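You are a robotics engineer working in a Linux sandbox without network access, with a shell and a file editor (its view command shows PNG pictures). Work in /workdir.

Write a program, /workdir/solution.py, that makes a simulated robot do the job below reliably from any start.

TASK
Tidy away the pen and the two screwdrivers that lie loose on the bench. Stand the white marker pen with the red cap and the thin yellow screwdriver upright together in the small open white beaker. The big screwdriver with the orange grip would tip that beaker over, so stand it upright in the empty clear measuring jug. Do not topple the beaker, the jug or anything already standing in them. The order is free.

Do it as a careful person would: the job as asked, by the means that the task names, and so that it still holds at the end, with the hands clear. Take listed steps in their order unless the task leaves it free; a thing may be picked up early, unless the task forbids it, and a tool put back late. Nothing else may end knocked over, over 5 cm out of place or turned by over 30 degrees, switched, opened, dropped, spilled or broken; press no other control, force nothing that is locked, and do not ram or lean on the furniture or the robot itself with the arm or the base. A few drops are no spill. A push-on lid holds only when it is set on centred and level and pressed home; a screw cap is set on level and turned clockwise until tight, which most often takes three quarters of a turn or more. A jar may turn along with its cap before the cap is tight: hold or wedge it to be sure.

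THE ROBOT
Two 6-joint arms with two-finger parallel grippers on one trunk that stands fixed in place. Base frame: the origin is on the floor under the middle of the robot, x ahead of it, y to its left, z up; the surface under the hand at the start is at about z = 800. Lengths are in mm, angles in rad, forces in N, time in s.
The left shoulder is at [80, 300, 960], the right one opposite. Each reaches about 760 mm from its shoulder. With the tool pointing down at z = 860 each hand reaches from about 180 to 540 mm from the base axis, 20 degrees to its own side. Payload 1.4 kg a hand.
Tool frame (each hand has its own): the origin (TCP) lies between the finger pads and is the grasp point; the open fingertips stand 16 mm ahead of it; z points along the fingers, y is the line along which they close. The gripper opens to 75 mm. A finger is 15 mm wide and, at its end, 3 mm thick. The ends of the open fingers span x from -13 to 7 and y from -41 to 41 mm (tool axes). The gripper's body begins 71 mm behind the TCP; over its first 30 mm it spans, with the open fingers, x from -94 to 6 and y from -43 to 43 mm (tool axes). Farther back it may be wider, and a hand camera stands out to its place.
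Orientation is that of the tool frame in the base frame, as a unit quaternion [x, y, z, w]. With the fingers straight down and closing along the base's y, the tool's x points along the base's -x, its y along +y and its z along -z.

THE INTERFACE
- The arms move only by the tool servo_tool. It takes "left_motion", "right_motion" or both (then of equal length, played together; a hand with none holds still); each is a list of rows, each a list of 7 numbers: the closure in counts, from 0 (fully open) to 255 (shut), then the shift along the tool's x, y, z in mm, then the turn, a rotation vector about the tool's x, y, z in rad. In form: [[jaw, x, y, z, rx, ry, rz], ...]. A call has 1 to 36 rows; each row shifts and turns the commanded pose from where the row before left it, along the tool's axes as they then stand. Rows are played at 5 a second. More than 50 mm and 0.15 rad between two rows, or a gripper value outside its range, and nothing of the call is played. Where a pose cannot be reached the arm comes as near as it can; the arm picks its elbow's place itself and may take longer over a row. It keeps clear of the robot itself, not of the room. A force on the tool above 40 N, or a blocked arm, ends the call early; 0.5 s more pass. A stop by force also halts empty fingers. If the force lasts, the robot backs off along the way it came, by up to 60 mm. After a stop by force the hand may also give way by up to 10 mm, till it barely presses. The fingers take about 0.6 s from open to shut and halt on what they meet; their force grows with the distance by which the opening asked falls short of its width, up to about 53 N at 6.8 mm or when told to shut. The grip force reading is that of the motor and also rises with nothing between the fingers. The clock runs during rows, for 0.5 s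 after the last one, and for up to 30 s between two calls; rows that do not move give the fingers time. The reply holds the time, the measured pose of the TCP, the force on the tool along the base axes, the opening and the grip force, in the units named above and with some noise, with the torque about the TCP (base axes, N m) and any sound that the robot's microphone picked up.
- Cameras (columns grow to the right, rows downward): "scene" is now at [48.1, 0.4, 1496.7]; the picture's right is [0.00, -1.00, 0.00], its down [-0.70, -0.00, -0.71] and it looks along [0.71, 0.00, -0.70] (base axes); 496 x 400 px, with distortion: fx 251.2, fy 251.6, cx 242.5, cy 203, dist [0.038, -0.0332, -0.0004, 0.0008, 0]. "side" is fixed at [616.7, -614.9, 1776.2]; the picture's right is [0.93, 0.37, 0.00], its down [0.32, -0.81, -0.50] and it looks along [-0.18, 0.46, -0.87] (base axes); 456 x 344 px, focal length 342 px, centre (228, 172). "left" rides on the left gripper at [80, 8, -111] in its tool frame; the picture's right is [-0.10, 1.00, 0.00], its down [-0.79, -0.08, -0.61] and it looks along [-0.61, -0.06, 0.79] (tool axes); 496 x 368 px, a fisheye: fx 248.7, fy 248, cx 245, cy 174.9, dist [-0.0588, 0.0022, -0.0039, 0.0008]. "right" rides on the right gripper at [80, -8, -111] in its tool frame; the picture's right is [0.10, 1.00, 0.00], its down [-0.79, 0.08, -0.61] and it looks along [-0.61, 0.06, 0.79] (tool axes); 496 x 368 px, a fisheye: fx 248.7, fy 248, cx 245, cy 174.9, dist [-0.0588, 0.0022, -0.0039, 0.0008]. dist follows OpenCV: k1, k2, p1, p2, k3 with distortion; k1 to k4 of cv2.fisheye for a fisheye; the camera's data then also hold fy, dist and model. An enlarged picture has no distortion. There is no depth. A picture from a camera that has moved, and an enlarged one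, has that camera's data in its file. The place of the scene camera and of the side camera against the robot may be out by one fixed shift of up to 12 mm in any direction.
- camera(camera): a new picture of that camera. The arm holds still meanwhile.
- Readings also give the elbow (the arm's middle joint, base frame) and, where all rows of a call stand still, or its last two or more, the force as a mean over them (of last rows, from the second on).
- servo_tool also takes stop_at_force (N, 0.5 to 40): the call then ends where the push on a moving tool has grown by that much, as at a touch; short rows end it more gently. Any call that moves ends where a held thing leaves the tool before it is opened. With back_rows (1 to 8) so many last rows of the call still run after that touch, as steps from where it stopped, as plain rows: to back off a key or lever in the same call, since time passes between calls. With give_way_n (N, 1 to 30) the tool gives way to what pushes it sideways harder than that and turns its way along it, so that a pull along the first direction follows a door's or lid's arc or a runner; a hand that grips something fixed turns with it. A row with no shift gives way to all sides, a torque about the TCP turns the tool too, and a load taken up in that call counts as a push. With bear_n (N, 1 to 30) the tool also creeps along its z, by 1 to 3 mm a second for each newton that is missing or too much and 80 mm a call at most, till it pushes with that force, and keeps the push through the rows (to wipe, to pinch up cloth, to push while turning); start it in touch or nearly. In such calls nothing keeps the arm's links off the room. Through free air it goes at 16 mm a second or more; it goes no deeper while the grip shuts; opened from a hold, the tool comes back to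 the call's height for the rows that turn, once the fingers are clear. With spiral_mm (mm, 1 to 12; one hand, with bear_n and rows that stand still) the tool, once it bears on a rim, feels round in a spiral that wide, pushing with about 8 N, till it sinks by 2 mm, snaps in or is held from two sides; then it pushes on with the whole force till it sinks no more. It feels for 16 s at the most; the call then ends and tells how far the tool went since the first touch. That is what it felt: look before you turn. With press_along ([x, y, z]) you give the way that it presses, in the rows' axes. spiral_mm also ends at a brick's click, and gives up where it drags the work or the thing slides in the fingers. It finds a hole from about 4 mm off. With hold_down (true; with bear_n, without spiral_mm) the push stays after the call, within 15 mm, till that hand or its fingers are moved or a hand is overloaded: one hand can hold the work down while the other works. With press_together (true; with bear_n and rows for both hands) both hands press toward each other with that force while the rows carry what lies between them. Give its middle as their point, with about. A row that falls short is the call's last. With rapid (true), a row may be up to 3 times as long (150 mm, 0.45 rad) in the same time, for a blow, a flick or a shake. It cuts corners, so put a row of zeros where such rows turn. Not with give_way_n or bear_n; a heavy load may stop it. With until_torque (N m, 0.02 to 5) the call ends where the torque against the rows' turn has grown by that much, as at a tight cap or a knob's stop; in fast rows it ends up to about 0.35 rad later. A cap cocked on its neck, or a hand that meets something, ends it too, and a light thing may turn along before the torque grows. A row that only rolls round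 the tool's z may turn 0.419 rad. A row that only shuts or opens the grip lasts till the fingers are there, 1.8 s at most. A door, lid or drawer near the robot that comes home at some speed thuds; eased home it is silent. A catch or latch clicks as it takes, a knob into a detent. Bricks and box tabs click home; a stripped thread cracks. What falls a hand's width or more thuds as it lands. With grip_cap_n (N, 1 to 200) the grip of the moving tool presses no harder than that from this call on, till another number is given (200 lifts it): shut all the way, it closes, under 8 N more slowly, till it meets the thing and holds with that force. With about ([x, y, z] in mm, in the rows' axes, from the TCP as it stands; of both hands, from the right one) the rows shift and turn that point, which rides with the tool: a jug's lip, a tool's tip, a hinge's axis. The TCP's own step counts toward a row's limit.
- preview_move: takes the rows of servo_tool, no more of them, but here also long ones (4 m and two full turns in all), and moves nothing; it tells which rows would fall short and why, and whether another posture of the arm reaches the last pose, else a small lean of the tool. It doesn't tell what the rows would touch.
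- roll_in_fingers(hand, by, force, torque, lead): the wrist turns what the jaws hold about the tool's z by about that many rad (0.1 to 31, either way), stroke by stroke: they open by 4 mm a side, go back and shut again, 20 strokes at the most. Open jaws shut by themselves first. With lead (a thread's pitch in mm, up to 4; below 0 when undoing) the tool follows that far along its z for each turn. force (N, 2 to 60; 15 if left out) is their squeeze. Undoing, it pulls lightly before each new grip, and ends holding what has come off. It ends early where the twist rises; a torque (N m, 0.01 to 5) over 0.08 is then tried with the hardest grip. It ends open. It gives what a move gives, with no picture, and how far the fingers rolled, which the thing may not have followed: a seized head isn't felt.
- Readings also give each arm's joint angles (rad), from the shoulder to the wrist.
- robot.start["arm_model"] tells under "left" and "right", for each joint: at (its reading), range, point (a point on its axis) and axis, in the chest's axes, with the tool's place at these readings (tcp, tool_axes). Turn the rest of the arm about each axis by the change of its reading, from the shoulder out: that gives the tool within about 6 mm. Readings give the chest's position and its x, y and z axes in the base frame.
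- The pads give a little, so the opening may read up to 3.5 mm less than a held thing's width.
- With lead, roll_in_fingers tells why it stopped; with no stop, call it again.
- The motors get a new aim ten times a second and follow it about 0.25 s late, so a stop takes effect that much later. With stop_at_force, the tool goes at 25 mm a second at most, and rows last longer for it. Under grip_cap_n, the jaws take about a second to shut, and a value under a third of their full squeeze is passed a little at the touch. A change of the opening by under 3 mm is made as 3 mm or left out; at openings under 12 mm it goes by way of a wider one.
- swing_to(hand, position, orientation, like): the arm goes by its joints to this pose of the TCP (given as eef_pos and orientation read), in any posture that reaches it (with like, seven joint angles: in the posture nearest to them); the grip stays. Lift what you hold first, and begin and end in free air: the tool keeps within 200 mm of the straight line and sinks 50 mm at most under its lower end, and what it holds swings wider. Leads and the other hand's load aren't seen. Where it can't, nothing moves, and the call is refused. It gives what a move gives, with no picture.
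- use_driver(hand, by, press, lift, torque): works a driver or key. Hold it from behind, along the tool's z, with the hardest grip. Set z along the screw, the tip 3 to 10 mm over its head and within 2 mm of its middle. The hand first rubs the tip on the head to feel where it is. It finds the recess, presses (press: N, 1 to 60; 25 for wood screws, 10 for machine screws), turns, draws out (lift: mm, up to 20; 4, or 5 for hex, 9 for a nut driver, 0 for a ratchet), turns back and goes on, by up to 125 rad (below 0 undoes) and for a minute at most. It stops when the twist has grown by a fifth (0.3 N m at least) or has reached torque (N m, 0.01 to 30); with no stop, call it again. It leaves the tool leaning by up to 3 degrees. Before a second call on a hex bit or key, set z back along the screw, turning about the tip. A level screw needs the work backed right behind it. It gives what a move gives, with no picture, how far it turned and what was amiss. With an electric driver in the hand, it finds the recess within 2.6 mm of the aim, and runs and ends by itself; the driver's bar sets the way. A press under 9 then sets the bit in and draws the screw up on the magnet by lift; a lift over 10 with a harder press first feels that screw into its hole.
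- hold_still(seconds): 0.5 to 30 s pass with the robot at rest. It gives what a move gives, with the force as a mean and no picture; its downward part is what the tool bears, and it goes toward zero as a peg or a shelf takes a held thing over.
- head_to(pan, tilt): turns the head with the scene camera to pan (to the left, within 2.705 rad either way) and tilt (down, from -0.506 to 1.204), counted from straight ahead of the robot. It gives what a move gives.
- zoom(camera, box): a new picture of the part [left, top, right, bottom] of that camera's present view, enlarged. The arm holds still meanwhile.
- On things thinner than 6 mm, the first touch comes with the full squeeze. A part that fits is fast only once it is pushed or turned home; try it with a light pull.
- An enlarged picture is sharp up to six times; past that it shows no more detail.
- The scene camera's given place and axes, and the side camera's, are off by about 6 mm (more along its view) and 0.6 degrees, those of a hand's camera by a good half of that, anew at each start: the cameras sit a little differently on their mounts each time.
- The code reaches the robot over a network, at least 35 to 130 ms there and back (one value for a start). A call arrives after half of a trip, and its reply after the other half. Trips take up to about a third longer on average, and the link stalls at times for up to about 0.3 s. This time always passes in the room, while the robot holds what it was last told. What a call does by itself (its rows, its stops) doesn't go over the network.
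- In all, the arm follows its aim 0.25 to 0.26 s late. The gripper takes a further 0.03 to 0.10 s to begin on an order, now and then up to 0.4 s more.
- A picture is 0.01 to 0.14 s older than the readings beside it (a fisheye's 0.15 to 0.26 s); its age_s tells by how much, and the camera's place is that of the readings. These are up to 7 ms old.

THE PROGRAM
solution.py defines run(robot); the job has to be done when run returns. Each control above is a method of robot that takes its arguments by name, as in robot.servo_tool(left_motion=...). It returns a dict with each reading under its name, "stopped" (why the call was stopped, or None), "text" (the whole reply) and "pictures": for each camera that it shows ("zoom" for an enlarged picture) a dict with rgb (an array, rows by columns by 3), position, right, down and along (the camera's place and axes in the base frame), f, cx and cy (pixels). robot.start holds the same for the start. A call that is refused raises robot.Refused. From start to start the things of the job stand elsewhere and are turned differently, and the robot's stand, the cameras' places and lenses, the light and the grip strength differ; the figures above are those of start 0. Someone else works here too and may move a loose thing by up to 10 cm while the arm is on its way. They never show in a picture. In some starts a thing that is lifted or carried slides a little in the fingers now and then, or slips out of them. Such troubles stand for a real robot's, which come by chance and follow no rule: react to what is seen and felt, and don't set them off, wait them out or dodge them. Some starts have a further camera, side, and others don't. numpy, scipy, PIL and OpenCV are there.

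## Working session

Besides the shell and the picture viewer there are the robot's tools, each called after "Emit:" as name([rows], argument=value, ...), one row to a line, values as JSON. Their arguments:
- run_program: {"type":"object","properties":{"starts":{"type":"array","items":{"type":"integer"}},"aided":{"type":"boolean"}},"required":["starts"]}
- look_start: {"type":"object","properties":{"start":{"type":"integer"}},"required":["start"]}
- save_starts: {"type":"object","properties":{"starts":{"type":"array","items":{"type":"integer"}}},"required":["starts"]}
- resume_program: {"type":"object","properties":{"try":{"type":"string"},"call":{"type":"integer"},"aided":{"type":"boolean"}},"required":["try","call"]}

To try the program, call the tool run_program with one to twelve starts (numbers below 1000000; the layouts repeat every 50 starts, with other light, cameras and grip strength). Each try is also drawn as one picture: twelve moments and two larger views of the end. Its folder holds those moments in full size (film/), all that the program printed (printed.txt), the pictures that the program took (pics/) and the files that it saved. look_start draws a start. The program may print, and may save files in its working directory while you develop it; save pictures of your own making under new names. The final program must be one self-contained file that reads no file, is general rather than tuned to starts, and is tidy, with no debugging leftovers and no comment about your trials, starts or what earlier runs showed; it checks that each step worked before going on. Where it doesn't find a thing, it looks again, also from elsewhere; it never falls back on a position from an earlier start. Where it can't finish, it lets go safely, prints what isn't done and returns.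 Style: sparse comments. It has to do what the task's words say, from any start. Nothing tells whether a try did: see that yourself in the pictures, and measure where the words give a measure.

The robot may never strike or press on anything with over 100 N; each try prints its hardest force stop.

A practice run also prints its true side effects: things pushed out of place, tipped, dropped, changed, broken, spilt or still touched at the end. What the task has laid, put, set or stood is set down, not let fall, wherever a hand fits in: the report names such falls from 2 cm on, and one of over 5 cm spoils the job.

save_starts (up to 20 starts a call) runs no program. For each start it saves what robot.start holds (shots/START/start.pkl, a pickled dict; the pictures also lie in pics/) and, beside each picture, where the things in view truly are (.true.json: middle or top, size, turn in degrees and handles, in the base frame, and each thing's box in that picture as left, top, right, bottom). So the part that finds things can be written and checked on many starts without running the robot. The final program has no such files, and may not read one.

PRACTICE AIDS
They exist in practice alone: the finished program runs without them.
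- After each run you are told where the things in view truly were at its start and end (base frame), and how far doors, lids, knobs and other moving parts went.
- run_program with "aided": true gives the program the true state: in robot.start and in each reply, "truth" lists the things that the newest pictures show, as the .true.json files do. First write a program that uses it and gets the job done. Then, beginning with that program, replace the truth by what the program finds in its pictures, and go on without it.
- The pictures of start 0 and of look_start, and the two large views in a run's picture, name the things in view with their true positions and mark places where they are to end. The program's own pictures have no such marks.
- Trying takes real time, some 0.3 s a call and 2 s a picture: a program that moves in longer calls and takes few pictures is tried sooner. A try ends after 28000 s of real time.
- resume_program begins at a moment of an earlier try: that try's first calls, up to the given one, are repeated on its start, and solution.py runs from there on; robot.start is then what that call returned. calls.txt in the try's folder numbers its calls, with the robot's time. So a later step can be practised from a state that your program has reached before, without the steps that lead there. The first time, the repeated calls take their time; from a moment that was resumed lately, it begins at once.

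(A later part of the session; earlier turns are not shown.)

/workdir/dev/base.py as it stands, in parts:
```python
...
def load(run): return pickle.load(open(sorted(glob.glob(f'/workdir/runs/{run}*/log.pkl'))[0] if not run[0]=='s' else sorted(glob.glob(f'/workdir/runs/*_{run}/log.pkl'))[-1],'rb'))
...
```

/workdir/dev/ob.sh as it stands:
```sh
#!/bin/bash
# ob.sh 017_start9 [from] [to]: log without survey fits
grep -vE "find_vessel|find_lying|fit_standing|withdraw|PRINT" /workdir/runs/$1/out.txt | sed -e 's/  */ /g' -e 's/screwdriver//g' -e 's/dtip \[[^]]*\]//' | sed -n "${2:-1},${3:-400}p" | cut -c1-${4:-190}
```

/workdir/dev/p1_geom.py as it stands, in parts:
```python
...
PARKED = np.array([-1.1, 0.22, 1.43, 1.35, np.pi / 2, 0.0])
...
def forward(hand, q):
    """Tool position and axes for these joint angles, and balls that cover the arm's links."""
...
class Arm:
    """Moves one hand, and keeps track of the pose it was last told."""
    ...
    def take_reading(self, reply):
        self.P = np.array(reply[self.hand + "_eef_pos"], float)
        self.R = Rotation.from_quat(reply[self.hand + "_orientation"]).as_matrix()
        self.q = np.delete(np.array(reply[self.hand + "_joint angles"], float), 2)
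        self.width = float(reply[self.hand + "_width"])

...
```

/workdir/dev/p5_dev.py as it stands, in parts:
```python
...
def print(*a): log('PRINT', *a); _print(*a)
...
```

```bash
cd /workdir/dev; ./ob.sh 020_start3 1 400 220 | head -200; cat ../runs/020_start3/printed.txt
```

```text
[ 12.8 #15] survey left ['marker pen', 'thin ', 'big '] shift [0. 0. 0.] (3.9s)
[ 12.8 #15] choose_grasp marker pen left turned=False slant 5 cost 0.51 later 0.80 lay None (0.3s)
[ 27.3 #21] come_over marker pen q 0.18 d [-17.9 -4.7 -8.8] ang 3.2 err [-18.3 89.1 -8.8] #9
[ 27.3 #21] come_over SETBACK the marker pen is not where it was
[ 31.3 #23] STOP stopped in row 7 (left hand): the force on the tool passed its limit at 40 N (the readings are from after the stop); the commanded pose is now the measured one
[ 32.7 #24] STOP stopped in row 3 (left hand): the force on the tool passed its limit at 40 N (the readings are from after the stop); the commanded pose is now the measured one
[ 39.1 #32] survey left ['marker pen', 'thin ', 'big '] shift [0. 0. 0.] (4.6s)
[ 39.1 #32] choose_grasp marker pen left turned=True slant 26 cost 0.07 later 0.84 lay None (0.6s)
[ 54.9 #41] come_over marker pen q 0.96 d [-17.1 -7.7 16.1] ang 4.6 err [-0.7 -0.3 16.1] #19
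[ 59.2 #47] come_over marker pen q 0.94 d [-0.7 -2.2 2.5] ang 0.0 err [-1.4 -2.6 18.6] #20
[ 60.5 #49] check_vessel beaker q 0.96 d [0.1 0.1 0. ] at [581.3 117.2 800. ] err [ 4.3 -6.8] #21
[ 60.5 #50] check_vessel jug q 0.69 d [ 0.1 -0. 0. ] at [510.8 -82. 800. ] err [ -1.5 -14.9] #22
[ 60.5 #50] come_over (1.6s)
[ 70.4 #62] descend height -13.0 off [ -0. -0.4 -13. ] lag [ 1.6 -0.5 -19.5] (0.0s)
[ 71.1 #64] pick marker pen q 0.95 d [-5.9 0.9 6.7] ang 0.2 err [-7.2 -1.6 12.5] #23
[ 72.9 #65] set_opening 0 -> width 15.7 (0.0s)
[ 75.5 #68] see_in_hand marker pen q 0.76 d [-2.5 -0.7 0. ] ang 0.3 err [-7.9 -2.3 12.8] #24
[ 75.5 #68] pick pinch 109.0 at [0. 2.6 1.4] axis [-0.9, -0.01, -0.44] w 15.7 (0.3s)
[ 75.5 #69] check_vessel beaker q 0.96 d [0. 0. 0.] at [581.4 117.2 800. ] err [ 4.4 -6.8] #25
[ 75.5 #70] check_vessel jug q 0.68 d [ 0.1 -0.5 0. ] at [510.9 -82.4 800. ] err [ -1.4 -15.3] #26
[ 96.9 #77] aim_camera beaker q 0.62 turn [ 1.7 -2.8 2.1] range 8.2 #27
[ 97.8 #79] see_in_hand marker pen q 0.60 d [-1.2 -0.5 -1. ] ang 1.0 err [-0. 2.9 8.1] #28
[ 97.8 #80] check_vessel beaker q 0.51 d [1.4 0.2 0. ] at [582.8 117.4 800. ] err [ 5.8 -6.6] #29
[ 97.8 #82] aim_camera beaker q 0.54 turn [ 0.9 -3. 2.4] range 10.3 #30
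[ 97.8 #82] locate marker pen q 0.49 d [11.2 -9.1 -6.2] ang 9.8 relerr [-1.7 -0.2 -0.2] tip [-36. 30.2 95.6] ax [0.35, -0.07] views 2 #31
[ 100.4 #83] bring_over_vessel pinch 110.1 droop 10.2 cost 1.31 spot [-0.1 0.2 3. ] axis [0.08, -0.14, 0.99] way [0.0, -0.0, 1.0] z [0.42, -0.74, -0.52] shift [-27. -0.3 0. ] (1.5s)
[ 100.4 #84] check_vessel beaker q 0.47 d [-0.2 0.1 0. ] at [571.5 126.6 800. ] err [-5.5 2.6] #32
[ 100.4 #86] aim_camera beaker q 0.57 turn [ 1.6 -3. 0.2] range 3.2 #33
[ 100.4 #86] locate marker pen q 0.56 d [ 2.5 -1.5 -3.2] ang 0.6 relerr [ 1.4 -2.2 -1.1] tip [-2.5 1.1 96.5] ax [0.1, -0.15] views 2 #34
[ 102.5 #89] check_vessel beaker q 0.42 d [0.6 0.1 0. ] at [569.6 128.2 800. ] err [-7.4 4.2] #35
[ 102.5 #91] aim_camera beaker q 0.55 turn [ 0.9 -3.3 0.1] range 1.2 #36
[ 102.5 #91] locate marker pen q 0.54 d [-0.5 -2.5 0.5] ang 1.9 relerr [ 0.1 -3.9 -0.9] tip [-2. 0.3 86. ] ax [0.09, -0.18] views 2 #37
[ 102.5 #91] steer 83 views 2 droop 13.0 (0.6s)
[ 107.5 #96] descend height 35.5 off [ 0.2 -0.4 35.5] lag [ 2.7 1.5 -16.9] (0.0s)
[ 107.5 #97] check_vessel beaker q 0.39 d [-0.1 -0.5 0. ] at [570. 130.2 800. ] err [-7. 6.2] #38
[ 107.5 #99] aim_camera beaker q 0.50 turn [ 1.9 -2.8 -0.5] range 2.2 #39
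[ 107.5 #99] locate marker pen q 0.58 d [-4.1 -3.3 1.3] ang 0.0 relerr [-2.8 -3.1 -0.3] tip [-2.5 1. 40.4] ax [0.07, -0.18] views 2 #40
[ 107.5 #99] steer 36 views 2 droop 11.6 (0.3s)
[ 110.8 #102] descend height 6.4 off [-0.5 -0.8 6.4] lag [ 2.9 1.3 -17.4] (0.0s)
[ 110.8 #103] check_vessel beaker q 0.39 d [1.8 1.1 0. ] at [575.8 134.6 800. ] err [-2.2 9.6] #41
[ 110.8 #105] aim_camera beaker q 0.47 turn [ 1.1 -2.9 -0.5] range 7.1 #42
[ 110.8 #105] locate marker pen q 0.49 d [-1.2 2.6 0.4] ang 0.0 relerr [-4.4 -1.2 0.6] tip [-2.1 4.9 10.4] ax [0.07, -0.18] views 2 #43
[ 113.5 #109] check_vessel beaker q 0.39 d [2. 1.2 0. ] at [579. 133.2 800. ] err [-2. 8.2] #44
[ 113.5 #111] aim_camera beaker q 0.49 turn [ 1. -3.1 -0.2] range 7.4 #45
[ 113.5 #111] locate marker pen q 0.56 d [ 3.1 2.6 -1.3] ang 0.0 relerr [-1.8 -1.9 -0.8] tip [2.7 1. 9.9] ax [0.07, -0.18] views 2 #46
[ 113.5 #111] steer 7 views 2 droop 12.5 (0.7s)
[ 116.3 #114] descend height 0.5 off [ 1. -1.2 0.5] lag [ 1.4 -0.1 -19.8] (0.0s)
[ 116.3 #115] check_vessel beaker q 0.42 d [ 0.7 -0.3 0. ] at [576.7 130.3 800. ] err [-5.3 5.3] #47
[ 116.3 #117] aim_camera beaker q 0.46 turn [ 1.6 -2.9 -0.2] range 2.4 #48
[ 116.3 #117] locate marker pen q 0.54 d [ 0.1 -1.7 0.5] ang 0.0 relerr [-1.2 -1.6 -1.3] tip [2.5 1.3 4.4] ax [0.06, -0.18] views 2 #49
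[ 116.3 #117] lower_in (2.0s)
[ 118.3 #118] set_opening 45 -> width 45.7 (0.0s)
[ 118.3 #118] stand (3.5s)
[ 138.7 #129] survey left ['thin ', 'big '] shift [0. 0. 0.] (3.9s)
[ 138.7 #129] choose_grasp thin  left turned=False slant -10 cost 0.06 later 3.81 lay [492.6 439.2 816.8] (10.9s)
[ 159.3 #133] come_over thin  q 0.96 d [-21.3 -3.4 7.9] ang 5.3 err [-5. 10. 8.3] #59
[ 163.5 #139] come_over thin  q 0.95 d [ 0.7 -1. 2.4] ang 0.1 err [-4.4 9. 10.7] #60
[ 164.6 #141] check_vessel beaker q 0.86 d [-0.5 -0.2 0. ] at [582. 122.6 800. ] err [ 0. -2.4] #61
[ 164.6 #142] check_vessel jug q 0.70 d [0.1 0. 0. ] at [506. -77.9 800. ] err [ -6.3 -10.8] #62
[ 164.6 #142] come_over (11.7s)
[ 172.3 #151] descend height -8.8 off [ 0.8 0.4 -8.8] lag [ 0.8 -1.1 -24.3] (0.0s)
[ 173.1 #153] pick thin  q 0.96 d [-2.3 0.3 7.7] ang 0.1 err [-6.6 9.3 9.6] #63
[ 174.8 #154] set_opening 0 -> width 10.4 (0.0s)
[ 177.7 #157] see_in_hand thin  q 0.93 d [-1.7 2. 0.1] ang 0.4 err [-6.6 10. 11.2] #64
[ 177.7 #157] pick pinch 91.4 at [0. 2.3 3.7] axis [-0.98, -0.01, 0.19] w 10.4 (0.3s)
[ 184.4 #160] see_in_hand thin  q 0.89 d [-0.4 0.8 -0. ] ang 0.2 err [-7.4 -2.1 12.5] #65
[ 191.3 #168] descend height 2.8 off [0.1 0.3 2.8] lag [ 1.3 1.1 -24.7] (0.0s)
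[ 193.7 #170] set_opening 41 -> width 40.1 (0.0s)
[ 193.7 #170] lay (0.2s)
[ 200.2 #179] survey left ['thin ', 'big '] shift [0. 0. 0.] (2.9s)
[ 200.2 #179] choose_grasp thin  left turned=False slant 5 cost 0.23 later 2.74 lay None (0.7s)
[ 209.4 #183] come_over thin  q 0.95 d [-21.5 -11. 7.2] ang 4.6 err [-6.8 3.2 7.6] #75
[ 214.6 #190] come_over thin  q 0.98 d [ 1.3 -0.2 -0. ] ang 0.2 err [-5.6 3. 7.6] #76
[ 215.6 #192] check_vessel beaker q 0.82 d [2. 0.4 0. ] at [585.3 117.1 800. ] err [ 3.3 -7.9] #77
[ 215.6 #193] check_vessel jug q 0.69 d [ 0. -0.2 0. ] at [508.3 -83.7 800. ] err [ -4. -16.6] #78
[ 215.6 #193] come_over (1.5s)
[ 223.4 #202] descend height -4.4 off [ 0.9 -0.2 -4.4] lag [ 1.4 -2. -26.2] (0.0s)
[ 224.1 #204] pick thin  q 0.98 d [-3.5 0.5 3.2] ang 0.0 err [-9.1 3.5 6.4] #79
[ 225.8 #205] set_opening 0 -> width 10.4 (0.0s)
[ 228.7 #208] see_in_hand thin  q 0.79 d [-3.1 -0.8 -0.3] ang 0.5 err [-10.2 3.7 7.1] #80
[ 228.7 #208] pick pinch 104.9 at [0. 3.2 8.2] axis [-1.0, 0.01, -0.08] w 10.4 (0.2s)
[ 228.7 #209] check_vessel beaker q 0.83 d [-0. -0.1 0. ] at [585.2 117. 800. ] err [ 3.2 -8. ] #81
[ 228.7 #210] check_vessel jug q 0.70 d [0.1 0.1 0. ] at [508.4 -83.6 800. ] err [ -3.9 -16.5] #82
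[ 250.4 #217] aim_camera beaker q 0.60 turn [ 1.7 -2.8 2.2] range 5.9 #83
[ 251.4 #219] see_in_hand thin  q 0.81 d [-2.9 -0.8 -0.7] ang 1.1 err [0.2 2.5 5.8] #84
[ 251.4 #220] check_vessel beaker q 0.42 d [1. 0.4 0. ] at [586.3 117.4 800. ] err [ 4.3 -7.6] #85
[ 251.4 #222] aim_camera beaker q 0.57 turn [ 1.3 -3. 2.3] range 9.2 #86
[ 251.4 #222] locate thin  q 0.65 d [18.8 -6.7 -6.6] ang 10.2 relerr [ 7.9 1.2 -3.1] tip [-8.9 32.4 93.7] ax [0.35, -0.06] views 2 #87
[ 253.8 #223] bring_over_vessel pinch 106.1 droop 10.6 cost 2.65 spot [ 0. 14. 3.] axis [0.18, -0.11, 0.98] way [0.11, -0.15, 1.0] z [0.27, -0.94, -0.23] shift [-36.7 -4.2 0. ] (2.0s)
[ 253.8 #224] check_vessel beaker q 0.44 d [-0.4 0.1 0. ] at [567. 124.3 800. ] err [-15. -0.7] #90
[ 253.8 #226] aim_camera beaker q 0.57 turn [ 1.8 -3.4 0.2] range 5.2 #91
[ 253.8 #226] locate thin  q 0.68 d [-2.2 -1.9 0.7] ang 4.2 relerr [ 3.1 -1.4 -0.7] tip [ -3.1 -2.4 102.4] ax [0.27, -0.09] views 2 #92
[ 256.3 #229] check_vessel beaker q 0.43 d [-0.2 -0. 0. ] at [569. 126.1 800. ] err [-13. 1.1] #93
[ 256.3 #231] aim_camera beaker q 0.55 turn [ 1.3 -3.5 0.2] range 3.3 #94
[ 256.3 #231] locate thin  q 0.64 d [-2. -1.7 0.3] ang 1.9 relerr [ 3.4 -1.3 -0.8] tip [ 9.8 0.3 85.9] ax [0.15, -0.12] views 2 #95
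[ 256.3 #231] steer 83 views 2 droop 9.6 (0.7s)
[ 261.4 #236] descend height 35.2 off [ 3.6 -5.8 35.2] lag [ 1.9 2.6 -16.7] (0.0s)
[ 261.4 #237] check_vessel beaker q 0.43 d [ 0.4 -0.1 0. ] at [571.4 127.7 800. ] err [-10.6 2.7] #96
[ 261.4 #239] aim_camera beaker q 0.58 turn [ 1. -3.5 0.2] range 2.2 #97
[ 261.4 #239] locate thin  q 0.47 d [-2.9 -1.6 1.1] ang 0.0 relerr [ 1.1 -1.5 -0.9] tip [ 5.9 8.3 38.6] ax [0.13, -0.12] views 2 #98
[ 261.4 #239] steer 36 views 2 droop 8.6 (0.3s)
[ 263.8 #241] descend height 7.7 off [-0.4 -1.6 7.7] lag [ 2.8 2.8 -16.1] (0.0s)
[ 263.8 #242] check_vessel beaker q 0.42 d [1.6 0.8 0. ] at [576. 130.1 800. ] err [-6. 4.1] #99
[ 263.8 #244] aim_camera beaker q 0.59 turn [ 0.8 -3.4 0.3] range 0.9 #100
[ 263.8 #244] locate thin  q 0.39 d [-0.8 -0.5 0.8] ang 0.0 relerr [-1. -1.2 -0.7] tip [ 2.6 12.6 10.8] ax [0.13, -0.12] views 2 #101
[ 263.8 #244] steer 7 views 2 droop 7.7 (0.3s)
[ 265.8 #246] descend height 1.5 off [ 0.1 -0.4 1.5] lag [ 3.7 2.7 -16.1] (0.0s)
[ 265.8 #247] check_vessel beaker q 0.48 d [1.9 0.7 0. ] at [578.6 131.3 800. ] err [-7.4 4.3] #102
[ 265.8 #249] aim_camera beaker q 0.56 turn [ 0.9 -3.3 0.2] range 1.2 #103
[ 265.8 #249] locate thin  q 0.41 d [ 0.2 -0.1 0. ] ang 0.0 relerr [ 1.1 -0.7 -0.6] tip [ 3.7 13.9 3.9] ax [0.13, -0.12] views 2 #104
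[ 265.8 #249] lower_in (1.6s)
[ 267.7 #250] set_opening 32 -> width 31.7 (0.0s)
[ 267.7 #250] stand (3.6s)
[ 288.9 #261] survey left ['big '] shift [0. 0. 0.] (3.2s)
[ 288.9 #261] choose_grasp big  right turned=False slant 12 cost 0.22 later 0.45 lay None (0.2s)
[ 298.1 #265] come_over big  q 0.85 d [-12.2 10.8 1.2] ang 0.2 err [-0.8 -3.8 2.7] #114
[ 302.6 #271] come_over big  q 0.84 d [-0.1 0.1 2.2] ang 0.2 err [-0.9 -3.7 4.9] #115
[ 304.1 #273] check_vessel beaker q 0.80 d [-0.2 0.1 0. ] at [593.1 140.6 800. ] err [ 7.1 13.6] #116
[ 304.1 #274] check_vessel jug q 0.69 d [0.1 0. 0. ] at [514.2 -61.8 800. ] err [1.9 5.3] #117
[ 304.1 #274] come_over (1.9s)
[ 311.9 #283] descend height -2.0 off [ 0. 0.3 -2. ] lag [ -1.1 0.9 -13.7] (0.0s)
[ 312.7 #285] pick big  q 0.83 d [-1.7 0.7 0.6] ang 0.1 err [-2.6 -3. 3.6] #118
[ 314.6 #286] set_opening 0 -> width 31.1 (0.0s)
[ 317.1 #289] see_in_hand big  q 0.82 d [-0.2 0.2 -0. ] ang 0.8 err [-1.6 -2.4 2.7] #119
[ 317.1 #289] pick pinch 173.6 at [ 0. -0.1 3.2] axis [-0.98, -0.01, -0.19] w 31.1 (0.4s)
[ 317.1 #290] check_vessel beaker q 0.80 d [ 0.5 -0.1 0. ] at [593.6 140.5 800. ] err [ 7.6 13.5] #120
[ 317.1 #291] check_vessel jug q 0.67 d [-0.2 -0.2 0. ] at [514. -62. 800.] err [1.7 5.1] #121
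[ 336.6 #298] aim_camera jug q 0.81 turn [-0.6 -5.7 -3.1] range 0.3 #122
[ 337.6 #300] see_in_hand big  q 0.78 d [-1.1 0.2 -1.9] ang 1.3 err [-2.1 -1.7 9. ] #123
[ 337.6 #301] check_vessel jug q 0.65 d [0.4 0.1 0. ] at [514.4 -61.9 800. ] err [2.1 5.2] #124
[ 337.6 #303] aim_camera jug q 0.74 turn [-0.6 -5.2 -2.9] range 2.7 #125
[ 337.6 #303] locate big  q 0.52 d [1.5 1.6 1.5] ang 6.3 relerr [-0.3 3.2 5.5] tip [-16.7 -24. 167. ] ax [0.14, 0.01] views 2 #126
[ 340.0 #304] bring_over_vessel pinch 175.6 droop 2.5 cost 0.74 spot [ 4.3 2.5 11. ] axis [0.17, 0.1, 0.98] way [-0.03, -0.02, 1.0] z [0.56, 0.68, -0.48] shift [-13.9 9.2 0. ] (1.5s)
[ 340.0 #305] check_vessel jug q 0.68 d [-0. 0.1 0. ] at [512.9 -63.5 800. ] err [0.6 3.6] #127
[ 340.0 #307] aim_camera jug q 0.74 turn [-0.4 -6. -3.1] range 3.6 #128
[ 340.0 #307] locate big  q 0.56 d [ 2.9 -1.9 -6.1] ang 0.6 relerr [3.9 2. 1.2] tip [ -2. -6.2 161. ] ax [0.18, 0.12] views 2 #129
[ 343.8 #312] check_vessel jug q 0.67 d [0.1 0.1 0. ] at [510.1 -61.4 800. ] err [-2.2 5.7] #130
[ 343.8 #314] aim_camera jug q 0.75 turn [-0.5 -6.9 -3.1] range 2.5 #131
[ 343.8 #314] locate big  q 0.59 d [ 4.4 0.1 -3.2] ang 1.3 relerr [ 5.7 2. -0.8] tip [ 1.1 0.4 161.2] ax [0.2, 0.1] views 2 #132
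[ 343.8 #314] steer 152 views 2 droop 11.8 (0.8s)
[ 349.1 #319] descend height 75.0 off [-2.3 -0.8 75. ] lag [-0.6 0.5 15.4] (0.0s)
[ 349.1 #320] check_vessel jug q 0.68 d [-0.6 -0.5 0. ] at [505.1 -62. 800. ] err [-7.2 5.1] #133
[ 349.1 #322] aim_camera jug q 0.77 turn [-0.7 -4.8 -1.3] range 1.2 #134
[ 349.1 #322] locate big  q 0.63 d [-8.2 0.8 2.1] ang 2.3 relerr [0.3 3. 0.9] tip [-7.3 0.1 88.6] ax [0.18, 0.12] views 2 #135
[ 351.9 #326] check_vessel jug q 0.73 d [0.1 0.1 0. ] at [513.4 -62.7 800. ] err [1.2 4.4] #136
[ 351.9 #328] aim_camera jug q 0.77 turn [-0.5 -5.7 -3. ] range 1.2 #137
[ 351.9 #328] locate big  q 0.64 d [ 1.6 2.8 -0.1] ang 0.6 relerr [ 1.8 3.1 -0.1] tip [ 5.5 4.2 86.6] ax [0.18, 0.11] views 2 #138
[ 354.7 #332] check_vessel jug q 0.69 d [-0.1 -0.1 0. ] at [511.7 -65.6 800. ] err [-0.6 1.5] #139
[ 354.7 #334] aim_camera jug q 0.78 turn [-0.5 -4.7 -2.1] range 4.0 #140
[ 354.7 #334] locate big  q 0.63 d [-3.1 -0. 0.2] ang 0.8 relerr [-0. 3.6 0.9] tip [ 0.6 1.2 86.3] ax [0.17, 0.11] views 2 #141
[ 354.7 #334] steer 74 views 2 droop 9.6 (1.2s)
[ 360.9 #340] descend height 7.5 off [-1.1 -0. 7.5] lag [3.9 0.3 2.3] (0.0s)
[ 360.9 #341] check_vessel jug q 0.70 d [-0.2 0. 0. ] at [514.6 -65.5 800. ] err [2.3 1.6] #142
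[ 360.9 #343] aim_camera jug q 0.85 turn [-0.4 -5.7 -3.1] range 4.0 #143
[ 360.9 #343] locate big  q 0.61 d [ 5. -1.7 0.5] ang 0.4 relerr [3.6 2.9 0.5] tip [ 9.2 0.2 18.9] ax [0.17, 0.1] views 2 #144
[ 363.6 #347] check_vessel jug q 0.72 d [-0. 0.9 0. ] at [509.6 -62.9 800. ] err [-2.7 4.2] #145
[ 363.6 #349] aim_camera jug q 0.81 turn [-0.7 -4.7 -1.9] range 1.6 #146
[ 363.6 #349] locate big  q 0.62 d [-2.1 -1.3 -1.8] ang 0.8 relerr [ 2.7 2.3 -0.7] tip [-0.4 -1.1 10.9] ax [0.18, 0.11] views 2 #147
[ 366.3 #353] check_vessel jug q 0.71 d [ 0. -0.6 0. ] at [511.7 -62.3 800. ] err [-0.6 4.8] #148
[ 366.3 #355] aim_camera jug q 0.83 turn [-0.5 -6.1 -2.8] range 0.2 #149
[ 366.3 #355] locate big  q 0.62 d [1.9 3.9 3.7] ang 1.6 relerr [3.2 4.3 3. ] tip [ 8.1 3.3 25.5] ax [0.17, 0.13] views 2 #150
[ 368.9 #358] steer 7 views 0 droop 7.3 (0.9s)
[ 372.7 #363] descend height 4.4 off [4.1 4.7 4.4] lag [-3.1 -4.6 -6.7] (0.0s)
[ 372.7 #364] check_vessel jug q 0.70 d [-0.1 0.6 0. ] at [509.6 -65.6 800. ] err [-2.7 0.5] #151
[ 372.7 #366] aim_camera jug q 0.80 turn [-0.6 -4.3 -1.7] range 2.8 #152
[ 372.7 #366] locate big  q 0.64 d [-1.5 0.8 -0.3] ang 1.2 relerr [3.5 4.6 2. ] tip [17.3 7. 13.6] ax [0.11, 0.1] views 2 #153
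[ 372.7 #366] lower_in (3.2s)
[ 375.2 #367] set_opening 73 -> width 72.7 (0.0s)
[ 375.2 #367] stand (4.7s)
[ 394.5 #378] survey left [] shift [0. 0. 0.] (1.4s)
Setback: the marker pen is not where it was.
Done: the pen and the thin screwdriver stand in the beaker, the big screwdriver in the jug.
```

View /workdir/runs/020_start3/film.png

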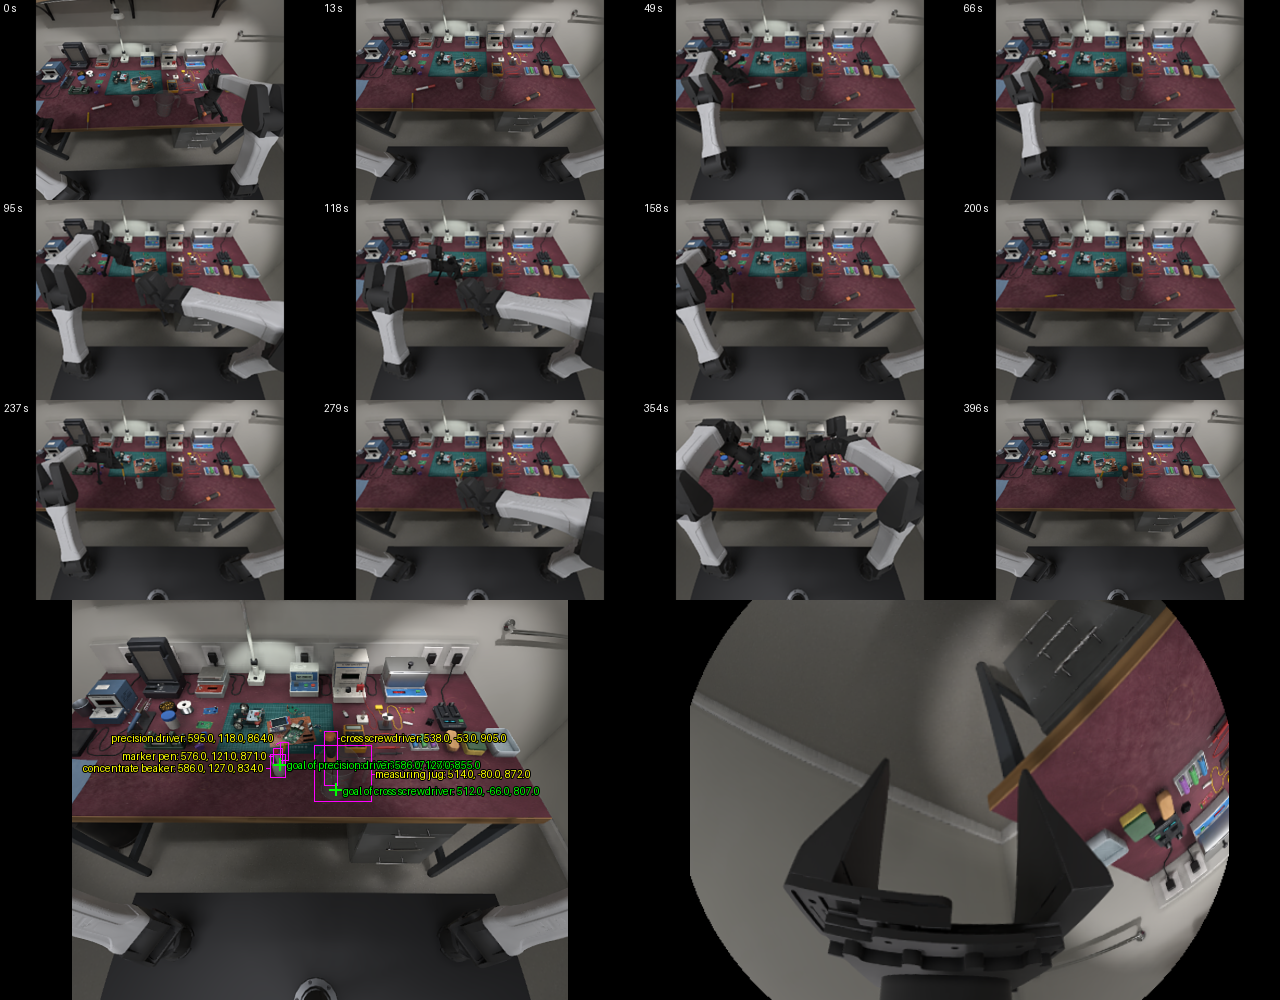

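```bash
cd /workdir/runs/020_start3; sed -n 14,30p calls.txt | cut -c1-900; ls film; ls pics | head -40
```

```text
14 14.9 s zoom
15 16.5 s zoom
16 24.3 s servo_tool
17 25.1 s servo_tool
18 25.8 s servo_tool
19 26.6 s servo_tool
20 27.3 s servo_tool
21 27.4 s camera
22 29.4 s servo_tool
23 31.3 s servo_tool
24 32.7 s servo_tool
25 39.1 s servo_tool
26 39.2 s zoom
27 39.2 s zoom
28 39.5 s zoom
29 40.0 s zoom
30 40.6 s zoom
00_0s.png
01_13s.png
02_49s.png
03_66s.png
04_95s.png
05_118s.png
06_158s.png
07_200s.png
08_237s.png
09_279s.png
10_354s.png
11_396s.png
000_left.json
000_left.png
000_right.json
000_right.png
000_scene.json
000_scene.png
000_side.json
000_side.png
010_scene.json
010_scene.png
011_zoom.json
011_zoom.png
012_zoom.json
012_zoom.png
013_zoom.json
013_zoom.png
014_zoom.json
014_zoom.png
015_zoom.json
015_zoom.png
016_zoom.json
016_zoom.png
017_zoom.json
017_zoom.png
024_left.json
024_left.png
031_zoom.json
031_zoom.png
032_zoom.json
032_zoom.png
033_zoom.json
033_zoom.png
034_zoom.json
034_zoom.png
035_zoom.json
035_zoom.png
036_zoom.json
036_zoom.png
037_zoom.json
037_zoom.png
```

```bash
cd /workdir/dev; cat p2_see.py
```

```text
# ---------------------------------------------------------------- pictures

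MAT_CHROMA = np.array([0.47, 0.15], np.float32)


def ramp(x, zero, one):
    return np.clip((x - zero) / (one - zero), 0, 1)


class Picture:
    """A picture as soft maps of the colours that matter, to be read at points in space."""

    def __init__(self, data, shift=0.0):
        self.data = data
        self.eye = np.array(data["position"], float) + shift
        self.axes = np.array([data["right"], data["down"], data["along"]], float)
        self.height, self.width = data["rgb"].shape[:2]

    @cached_property
    def maps(self):
        light = np.log(cv2.GaussianBlur(self.data["rgb"].astype(np.float32), (0, 0), 0.8) + 6)
        chroma = light[..., [0, 2]] - light[..., [1]]
        value = light.mean(2)
        mat = (np.abs(chroma - MAT_CHROMA).max(2) < 0.17) & (value > 3)
        if mat.mean() > 0.04:
            chroma -= np.median(chroma[mat], axis=0) - MAT_CHROMA
            value -= np.median(value[mat])
        else:
            value -= np.log(55)
        red, blue = chroma[..., 0], chroma[..., 1]
        vivid = np.hypot(red, blue)
        grey = ramp(vivid, 0.36, 0.16)
        maps = {
            "mat": ramp(np.hypot(red - MAT_CHROMA[0], blue - MAT_CHROMA[1]), 0.24, 0.12),
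            "red": ramp(red, 0.62, 0.98) * ramp(blue, -0.75, -0.45),
            "yellow": ramp(blue, -0.35, -0.95) * ramp(red, 0.46, 0.32) * ramp(red, -0.2, 0),
            "orange": ramp(blue, -0.02, -0.28) * ramp(red, 0.2, 0.32) * ramp(blue + red, -0.4, -0.2),
            "white": grey * ramp(value, 0.05, 0.5),
            "black": grey * ramp(value, 0.45, 0.1),
            "steel": ramp(vivid, 0.45, 0.2),
            "haze": ramp(red, 0.44, 0.3) * ramp(red, 0.02, 0.1) * ramp(np.abs(blue - 0.3 * red), 0.16, 0.08),
            "teal": ramp(red, -0.2, -0.4) * ramp(np.abs(blue), 0.25, 0.15),
            "dull": -vivid,
            "gleam": ramp(cv2.morphologyEx(value, cv2.MORPH_TOPHAT, np.ones((7, 7))), 0.02, 0.15),
        }
        maps["wire"] = np.maximum(ramp(cv2.morphologyEx(value, cv2.MORPH_BLACKHAT, np.ones((13, 13))), 0.03, 0.18),
                                  cv2.morphologyEx(maps["steel"], cv2.MORPH_TOPHAT, np.ones((13, 13))))
        return {name: m.astype(np.float32) for name, m in maps.items()}

    def posed(self, eye, axes):
        """The same picture with its camera at another pose, or at one pose for each row of points."""
        other = copy(self)
        other.eye, other.axes, other.maps = eye, axes, self.maps
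        return other

    def project(self, points):
        x, y, z = np.moveaxis((points - self.eye) @ self.axes.swapaxes(-1, -2), -1, 0)
        data, k = self.data, self.data.get("dist")
        if data.get("model") == "fisheye":
            r = np.hypot(x, y) + 1e-9
            t = np.minimum(np.arctan2(r, z), 1.4)
            scale = t * (1 + t * t * (k[0] + t * t * (k[1] + t * t * (k[2] + t * t * k[3])))) / r
        else:
            scale = 1 / np.maximum(z, 1e-3)
            if k is not None:
                r2 = np.minimum((x * x + y * y) * scale ** 2, 1.7)
                scale = scale * (1 + k[0] * r2 + k[1] * r2 * r2)
        return data["cx"] + data["f"] * x * scale, data["cy"] + data.get("fy", data["f"]) * y * scale

    def read(self, colour, points):
        """The colour's map at points (rows by columns by 3), and which of them are in view."""
        u, v = self.project(points)
        seen = (u >= 0) & (u <= self.width - 1) & (v >= 0) & (v <= self.height - 1)
        u, v = (np.where(seen, c, 0).astype(np.float32) for c in (u, v))
        return cv2.remap(self.maps[colour], u, v, cv2.INTER_LINEAR) * seen, seen

    def contrast(self, colour, inside, outside):
        (a, seen_a), (b, seen_b) = self.read(colour, inside), self.read(colour, outside)
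        return (a - b) * (seen_a & seen_b), seen_a & seen_b

    def box(self, points, pad, most=5.5):
        """A box to enlarge, at most so many times, that holds these points."""
        uv = np.array(self.project(np.asarray(points))).T
        low, high, size = uv.min(0) - pad, uv.max(0) + pad, np.array([self.width, self.height])
        span = size * np.clip(((high - low) / size).max(), 1 / most, 0.9)
        corner = np.clip((low + high - span) / 2, 0, size - span)
        return [int(c) for c in (*corner, *(corner + span))]


def climb(score, spread, rounds=8, first=1500):
    """Cross-entropy search round zero; score(offsets, slack) judges edges 'slack' mm to either side."""
    rng = np.random.default_rng(0)
    trials = rng.normal(size=(first, len(spread)))
    trials[0] = 0
    for slack in np.geomspace(3.5, 1.0, rounds):
        merit = score(trials * spread, slack) - 0.004 * (trials ** 2).sum(1)
        elite = trials[np.argsort(-merit)[:24]]
        cover = 1.5 * np.cov(elite.T) + 1e-5 * np.eye(len(spread))
        trials = np.vstack([elite, elite[rng.integers(12, size=300)]
                            + 0.6 * rng.multivariate_normal(np.zeros(len(spread)), cover, 300)])
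    return elite[:6].mean(0) * spread


def rod_evidence(picture, shape, tips, axes, slack, spans=None):
    """How well rods at these poses match a picture (up to 1), and the share of the evidence that is in view."""
    normal = unit(np.cross(axes, tips - picture.eye))
    distance = np.linalg.norm(np.cross(axes, tips - picture.eye), axis=1)[:, None]
    foot = ((picture.eye - tips) * axes).sum(1)[:, None]

    def slope(s):
        return (s - foot) / distance

    def points(s, aside):
        return tips[:, None] + (s + 0 * foot)[..., None] * axes[:, None] + aside[None, :, None] * normal[:, None]

    def used(s):
        return np.any([(a <= s) & (s <= b) for a, b in spans or [(0, shape.length)]], axis=0)

    total, in_view, whole = 0.0, 0.0, 0.0
    for k, (colour, outline) in enumerate(shape.sections):
        along, radii = np.array(outline, float).T
        s = np.repeat(np.linspace(along[0] + 3, along[-1] - 3, int((along[-1] - along[0]) / 8) + 2), 2)
        side = np.resize([-1.0, 1.0], len(s))
        r = np.interp(s, along, radii)
        within = np.maximum(r - slack, 0)
        pairs = [(points(s + np.sqrt(r * r - within ** 2) * slope(s), side * within), points(s, side * (r + slack)),
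                  used(s) * np.sqrt(along[-1] - along[0]) / len(s))]
        for end, way in ((0, -1), (-1, 1)):
            painted = 0 <= k + way < len(shape.sections) and shape.sections[k + way][1][-1 - end][1] > 0.8 * radii[end]
            if painted:
                edge = along[end] + radii[end] * slope(along[end])
            else:
                edge = way * np.max(way * along + radii * np.abs(slope(along)), axis=1, keepdims=True)
            steps = way * np.array([1, 2.5]) * slack * np.hypot(1, slope(along[end]))
            pairs.append((points(edge - steps, np.zeros(2)), points(edge + steps, np.zeros(2)),
                          used(along[end]) * np.full(2, 0.3 if colour in ("steel", "wire") else 0.8)))
        inside, outside = (np.concatenate([p[i] for p in pairs], axis=1) for i in (0, 1))
        weights = np.concatenate([p[2] for p in pairs]) * COLOUR_WEIGHT[colour]
        contrast, seen = picture.contrast(colour, inside, outside)
        total, in_view, whole = total + contrast @ weights, in_view + seen @ weights, whole + weights.sum()
    return total / whole, in_view / whole


def fit_rod(pictures, guess, pivot, shifts, turns, spans=None, penalty=None):
    """Fits a rod near a guess. Shifts and turns about its pivot are vectors, as long as the doubt along them."""
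    shifts, turns = np.reshape(shifts, (-1, 3)), np.reshape(turns, (-1, 3))

    def poses(offsets):
        axes = Rotation.from_rotvec(offsets[:, len(shifts):] @ turns).apply(guess.axis)
        return guess.at(pivot) + offsets[:, :len(shifts)] @ shifts - pivot * axes, axes

    def score(offsets, slack):
        tips, axes = poses(offsets)
        merit = sum(rod_evidence(picture, guess.shape, tips, axes, slack, spans)[0] for picture in pictures)
        return merit - penalty(tips, axes) if penalty else merit

    tips, axes = poses(climb(score, np.ones(len(shifts) + len(turns)))[None])
    evidence, in_view = np.mean([rod_evidence(p, guess.shape, tips, axes, 2.2, spans) for p in pictures], axis=0)
    return Rod(guess.shape, tips[0], axes[0]), evidence[0] / max(in_view[0], 0.5)


def fit_lying(picture, guess, doubt):
    """A hand's camera is near enough to tell the rod's height as well."""
    shifts = np.diag([doubt, doubt, 9.0]) if picture.data.get("model") == "fisheye" else doubt * LEVEL
    return fit_rod([picture], guess, 0.6 * guess.shape.length, shifts, rad(doubt / 2) * UP)


def best_fit(fits):
    return max(fits, key=lambda fit: fit[1], default=(None, 0.0))


def fit_either_way(picture, guess, doubt):
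    flipped = Rod(guess.shape, guess.at(2 * guess.shape.landmark[1]), -guess.axis)
    return best_fit(fit_lying(picture, rod, doubt) for rod in (guess, flipped))


def fit_standing(pictures, guess, vessel):
    shape = guess.shape
    s = np.array([2.0, vessel.depth - 2])

    def through_wall(tips, axes):
        room = vessel.room((tips[:, None] + s[:, None] * axes[:, None]).reshape(-1, 3)).reshape(-1, 2)
        return 0.02 * np.maximum(shape.radius_at(s) - room - vessel.wall, 0).sum(1)

    seen_from = 0 if vessel.clear else vessel.height
    upright = Rod(shape, vessel.foot + vessel.floor * UP, UP)
    return best_fit(fit_rod(pictures, rod, 0, doubt * vessel.foot_radius * LEVEL, rad(lean) * LEVEL,
                            [(seen_from, shape.length)], through_wall)
                    for rod, doubt, lean in ((guess, 0.2, 9), (upright, 0.5, 20)))


def fit_held(pictures, guess, pinch, vessel, doubt):
    """Fits a rod that is held over or in a vessel, leaving out what the fingers and the vessel hide."""
    shape, hidden = guess.shape, 0 if vessel.clear else vessel.rim[2] - guess.tip[2]
    shifts = doubt * (np.eye(3) if len(pictures) > 1 else LEVEL)
    turns = rad(doubt / 3) * LEVEL * (hidden < 10)
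    rod, quality = fit_rod(pictures, replace(guess, shape=shape.held_up() if vessel.clear else shape), pinch,
                           shifts, turns, [(hidden, pinch - 14), (pinch + 10, shape.length)])
    return replace(rod, shape=shape), quality


def bench_grid(step):
    x, y = np.meshgrid(np.arange(200, 900, step), np.arange(-800, 800, step), indexing="ij")
    return np.stack([x, y, np.full(x.shape, BENCH)], -1).astype(float)


def distinct_best(merit, places, count):
    """Indices of the highest merits that lie well apart."""
    chosen = []
    for i in np.argsort(-merit)[:2000]:
        if merit[i] > 0.15 and all(np.linalg.norm(places[i] - places[j]) > 50 for j in chosen):
            chosen.append(i)
            if len(chosen) == count:
                break
    return chosen


def search_rod(picture, shape):
    """Likely places of a rod lying on the bench, with their quality."""
    colour, middle = shape.landmark
    grid = bench_grid(4.0) + shape.radius * UP
    hue = picture.read(colour, grid)[0]
    mat = ndimage.uniform_filter(picture.read("mat", grid)[0], 17)
    depth = ndimage.distance_transform_edt(hue > 0.5)
    likely = (depth > 0) & (depth >= ndimage.maximum_filter(depth, 3)) & (depth * 4 < shape.radius + 8)
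    places = grid[likely][np.argsort(-mat[likely])[:500]]
    if not len(places):
        return []
    axes = np.tile(level(rad(np.arange(0, 360, 7.5))), (len(places), 1))
    places = np.repeat(places, 48, axis=0)
    merit = rod_evidence(picture, shape, places - middle * axes, axes, 3.5)[0]
    return [fit_either_way(picture, Rod(shape, places[i] - middle * axes[i], axes[i]), 7)
            for i in distinct_best(merit, places, 3)]


def vessel_evidence(picture, vessel, feet, slack):
    """How well the outline of a vessel standing at these places matches a picture (up to 1)."""
    slack = slack * vessel.rim_radius / 24
    rays = feet[:, None] - picture.eye
    far = np.arctan2(rays[..., 1], rays[..., 0])
    angle = np.r_[np.linspace(-1.4, 1.4, 12), np.pi + np.linspace(-1.4, 1.4, 14), np.repeat([-1, 1], 8) * np.pi / 2]
    height = np.r_[np.ones(12), np.zeros(14), np.tile(np.linspace(0.1, 0.9, 8), 2)] * vessel.height
    radius = vessel.radius_at(BENCH + height)[:, None]
    centres, outward = feet[:, None] + height[:, None] * UP, level(far + angle)
    inside, outside = centres + (radius - slack) * outward, centres + (radius + slack) * outward
    return picture.contrast(vessel.colour, inside, outside)[0].mean(1)


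def rim_evidence(picture, vessel, feet, slack):
    """How well the bright line of a clear vessel's rim matches a picture."""
    centres, outward = feet[:, None] + vessel.height * UP, level(rad(np.arange(0, 360, 8)))
    on, outside = (centres + (vessel.rim_radius + by) * outward for by in (-1, 2.5 * slack + 2))
    return picture.contrast("gleam", on, outside)[0].mean(1)


def vessel_merit(picture, vessel, feet, slack):
    merit = vessel_evidence(picture, vessel, feet, slack)
    return merit + 1.5 * rim_evidence(picture, vessel, feet, slack) if vessel.clear else merit


def fit_vessel(picture, guess, doubt=8.0):
    def feet(offsets):
        return guess.foot + offsets @ LEVEL

    offset = climb(lambda offsets, slack: vessel_merit(picture, guess, feet(offsets), slack), np.full(2, doubt))
    return replace(guess, foot=feet(offset)), vessel_evidence(picture, guess, feet(offset[None]), 2.5)[0]


def aim_camera(picture, vessel):
    """Refits the pose of a hand's camera, so that the picture shows a vessel where it is known to be."""
    def posed(offsets):
        eye = picture.eye + offsets[..., 3:] * unit(vessel.rim - picture.eye)
        axes = picture.axes @ Rotation.from_rotvec(offsets[..., :3]).as_matrix()
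        return picture.posed(eye[:, None] if offsets.ndim > 1 else eye, axes)

    def score(offsets, slack):
        return vessel_merit(posed(offsets), vessel, np.tile(vessel.foot, (len(offsets), 1)), slack)

    aimed = posed(climb(score, np.r_[np.full(3, rad(3)), 8], first=4000))
    return aimed, vessel_evidence(aimed, vessel, vessel.foot[None], 2.5)[0]


def search_vessel(picture, kind):
    """Likely places of a vessel, with their quality."""
    grid = bench_grid(4.0)
    filled = np.all([picture.read(kind.colour, grid + t * kind.height * UP)[0] > 0.3 for t in (0, 0.15)], axis=0)
    places = grid[filled][:30000]
    if not len(places):
        return []
    merit = vessel_evidence(picture, kind, places, 4.0)
    return [fit_vessel(picture, replace(kind, foot=places[i]), 4) for i in distinct_best(merit, places, 3)]


def find_handle(picture, jug):
    """The direction in which a clear bar dulls what lies behind it."""
    ways = level(rad(np.arange(0, 360, 3)))
    path = np.array([(93, h) for h in range(40, 125, 7)] + [(r, 130) for r in (68, 75, 82)], float)
    bar = jug.foot + path[:, :1] * ways[:, None] + path[:, 1:] * UP
    along = np.where(path[:, 1:] < 130, UP, ways[:, None])
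    aside = 13 * unit(np.cross(along, bar - picture.eye))
    duller = np.minimum(*[picture.contrast("dull", bar, bar + side * aside)[0] for side in (-1, 1)])
    return ways[np.argmax(np.clip(duller, -0.03, 0.1).mean(1))]


class BenchMap:
    """Where the bench is, where it is bare, and where unknown things stand on it."""
    STEP = 4.0

    def __init__(self, pictures, things):
        grid = bench_grid(self.STEP)
        self.origin = grid[0, 0]
        mat, haze, teal = (np.max([p.read(c, grid)[0] for p in pictures], axis=0) > 0.5
                           for c in ("mat", "haze", "teal"))
        rays = (pictures[0].eye - grid) / (pictures[0].eye[2] - BENCH)
        known = np.zeros_like(mat)
        for thing in things:
            for height in range(0, 150, 12):
                known |= thing.distance((grid + height * rays).reshape(-1, 3)).reshape(mat.shape) < 10
        wide = ndimage.binary_opening(mat, iterations=5)
        top = np.zeros(mat.shape, np.uint8)
        if wide.any():
            cv2.fillConvexPoly(top, cv2.convexHull(np.argwhere(wide)[:, ::-1].astype(np.int32)), 1)
        top, inner = top > 0, ndimage.binary_erosion(top, iterations=4)
        bare = ~ndimage.binary_opening(~(mat | haze | known)) & top
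        flat = ndimage.binary_closing(teal | bare, iterations=2) | bare
        self.to_edge, self.to_anything, self.to_clutter = (
            self.STEP * ndimage.distance_transform_edt(m) for m in (top, bare, flat | ~inner))

    def look_up(self, field, points):
        index = np.rint((points - self.origin)[:, :2] / self.STEP).astype(int)
        return field[tuple(np.clip(index, 0, np.array(field.shape) - 1).T)]


class View:
    """A camera that stays put: its whole picture, and fresh enlargements of it."""

    def __init__(self, robot, camera, shift=0.0):
        self.robot, self.camera, self.shift = robot, camera, shift
        self.data = robot.camera(camera=camera)["pictures"][camera]

    @property
    def whole(self):
        return Picture(self.data, self.shift)

    def enlarged(self, box):
        return Picture(self.robot.zoom(camera=self.camera, box=box)["pictures"]["zoom"], self.shift)

    def close_up(self, points, pad=12):
        return self.enlarged(self.whole.box(points, pad))

    def tiles(self):
        if self.camera != "scene":
            return [self.whole]
        size = np.tile(self.data["rgb"].shape[1::-1], 2)
        return [self.enlarged([int(c) for c in size * (left, 0.24, left + 0.435, 0.675)]) for left in (0.1, 0.465)]
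```

```bash
cd /workdir/runs/020_start3; cat pics/024_left.json; cat pics/000_side.json; python - <<'E'
import pickle,numpy as np
np.set_printoptions(precision=2,suppress=True)
L=pickle.load(open('log.pkl','rb'))
e=L[9]; print(e['arms'])
for k,v in e['truth'].items(): print(k,v.get('centre'),v.get('size'))
E
```

```text
{"position": [550.8, 397.4, 985.9], "right": [0.9568, 0.2062, 0.205], "down": [0.0722, -0.8516, 0.5192], "along": [0.2817, -0.4819, -0.8297], "f": 248.7, "cx": 245.0, "cy": 174.9, "fy": 248.0, "dist": [-0.0588, 0.0022, -0.0039, 0.0008], "model": "fisheye", "age_s": 0.168}{"position": [1051.6, -427.0, 1583.9], "right": [0.5221, 0.8529, 0.0], "down": [0.562, -0.3441, -0.7522], "along": [-0.6415, 0.3927, -0.659], "f": 415.7, "cx": 228.0, "cy": 172.0, "age_s": 0.047}{'left': (array([589.9, 334. , 870.4]), array([[-0.32,  0.93,  0.18],
       [ 0.94,  0.3 ,  0.14],
       [ 0.08,  0.21, -0.97]]), 48.1), 'right': (array([ 204.6, -582.7, 1014.2]), array([[-0.45,  0.89,  0.06],
       [ 0.88,  0.46, -0.13],
       [-0.14, -0.  , -0.99]]), 75.1)}
marker pen [580.0, 281.0, 809.0] [135.0, 20.0, 18.0]
concentrate beaker [577.0, 124.0, 834.0] [48.0, 47.0, 68.0]
precision driver [453.0, 423.0, 805.0] [129.0, 12.0, 10.0]
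cross screwdriver [463.0, -315.0, 815.0] [204.0, 34.0, 31.0]
measuring jug [514.0, -81.0, 872.0] [173.0, 120.0, 145.0]
meter probe [702.0, -288.0, 805.0] [107.0, 13.0, 11.0]
probe lead [743.0, -249.0, 809.0] None
lithium cell [730.0, -448.0, 812.0] [18.0, 65.0, 18.0]
cell tray [730.0, -415.0, 805.0] [104.0, 76.0, 10.0]
multimeter dial [727.0, -150.0, 839.0] None
multimeter [739.0, -150.0, 820.0] [78.0, 128.0, 40.0]
board brush [720.0, -515.0, 817.0] [95.0, 36.0, 34.0]
servo motor [695.0, 435.0, 813.0] [32.0, 12.0, 26.0]
relay [765.0, 435.0, 809.0] [19.0, 15.0, 18.0]
vice screw [720.0, 501.0, 822.0] None
left robot wheel [803.0, 306.0, 822.0] None
vice jaw [720.0, 543.0, 826.0] None
touch sensor [757.0, 142.0, 808.0] [12.0, 16.0, 10.0]
board vice [720.0, 570.0, 820.0] [150.0, 62.0, 40.0]
pasted circuit board [830.0, 455.0, 805.0] [60.0, 42.0, 10.0]
microcontroller board [789.0, 148.0, 814.0] [65.0, 28.0, 15.0]
robot car [860.0, 275.0, 818.0] [132.0, 125.0, 31.0]
cutting mat [824.0, 150.0, 801.0] [450.0, 300.0, 3.0]
robot power switch [859.0, 327.0, 828.0] None
```

View /workdir/runs/020_start3/pics/000_side.png

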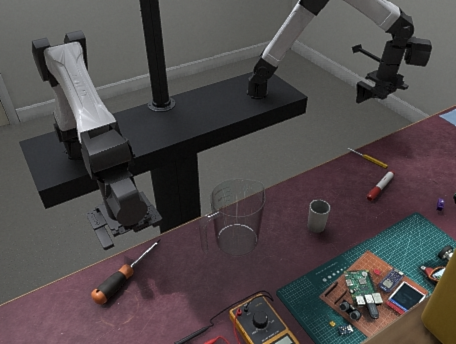

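View /workdir/runs/020_start3/pics/024_left.png

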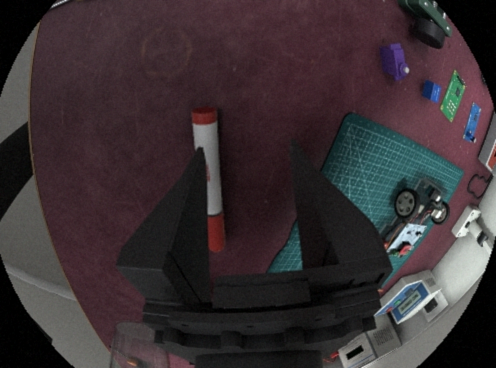

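```bash
cd /workdir/dev; cp ../solution.py tmp/sol_020.py; cat p1_geom.py > ../solution.py; cat >> ../solution.py <<'E'

def run(robot):
    np.set_printoptions(precision=2, suppress=True, linewidth=200)
    s = robot.start
    def show(tag, r):
        print(tag, r['left_eef_pos'], 'F', r['left_force'], 'q', r['left_joint angles'], 'elbow', r['left_elbow'], r.get('stopped'), [l for l in r.get('text','').split('\n') if 'sound' in l or 'heard' in l])
    show('start', s)
    robot.head_to(pan=0.45, tilt=0.55); robot.camera(camera='scene'); robot.camera(camera='side')
    arm = Arm(robot, 'left')
    q0 = arm.q.copy()
    for t in (0.01, 0.03, 0.06, 0.1, 0.15, 0.2, 0.25, 0.3, 0.35, 0.4):
        P, R = forward('left', q0 + t * (PARKED - q0))[:2]
        P0, R0 = arm.aim
        n = 3
        rows = [[90, *map(float, R0.T @ (P - P0) / n), *map(float, Rotation.from_matrix(R0.T @ R).as_rotvec() / n)]] * n
        r = robot.servo_tool(left_motion=rows); arm.take_reading(r)
        arm.aim = (arm.P, arm.R) if r['stopped'] else (P, R)
        show(t, r)
E
```

```text
(no output)
```

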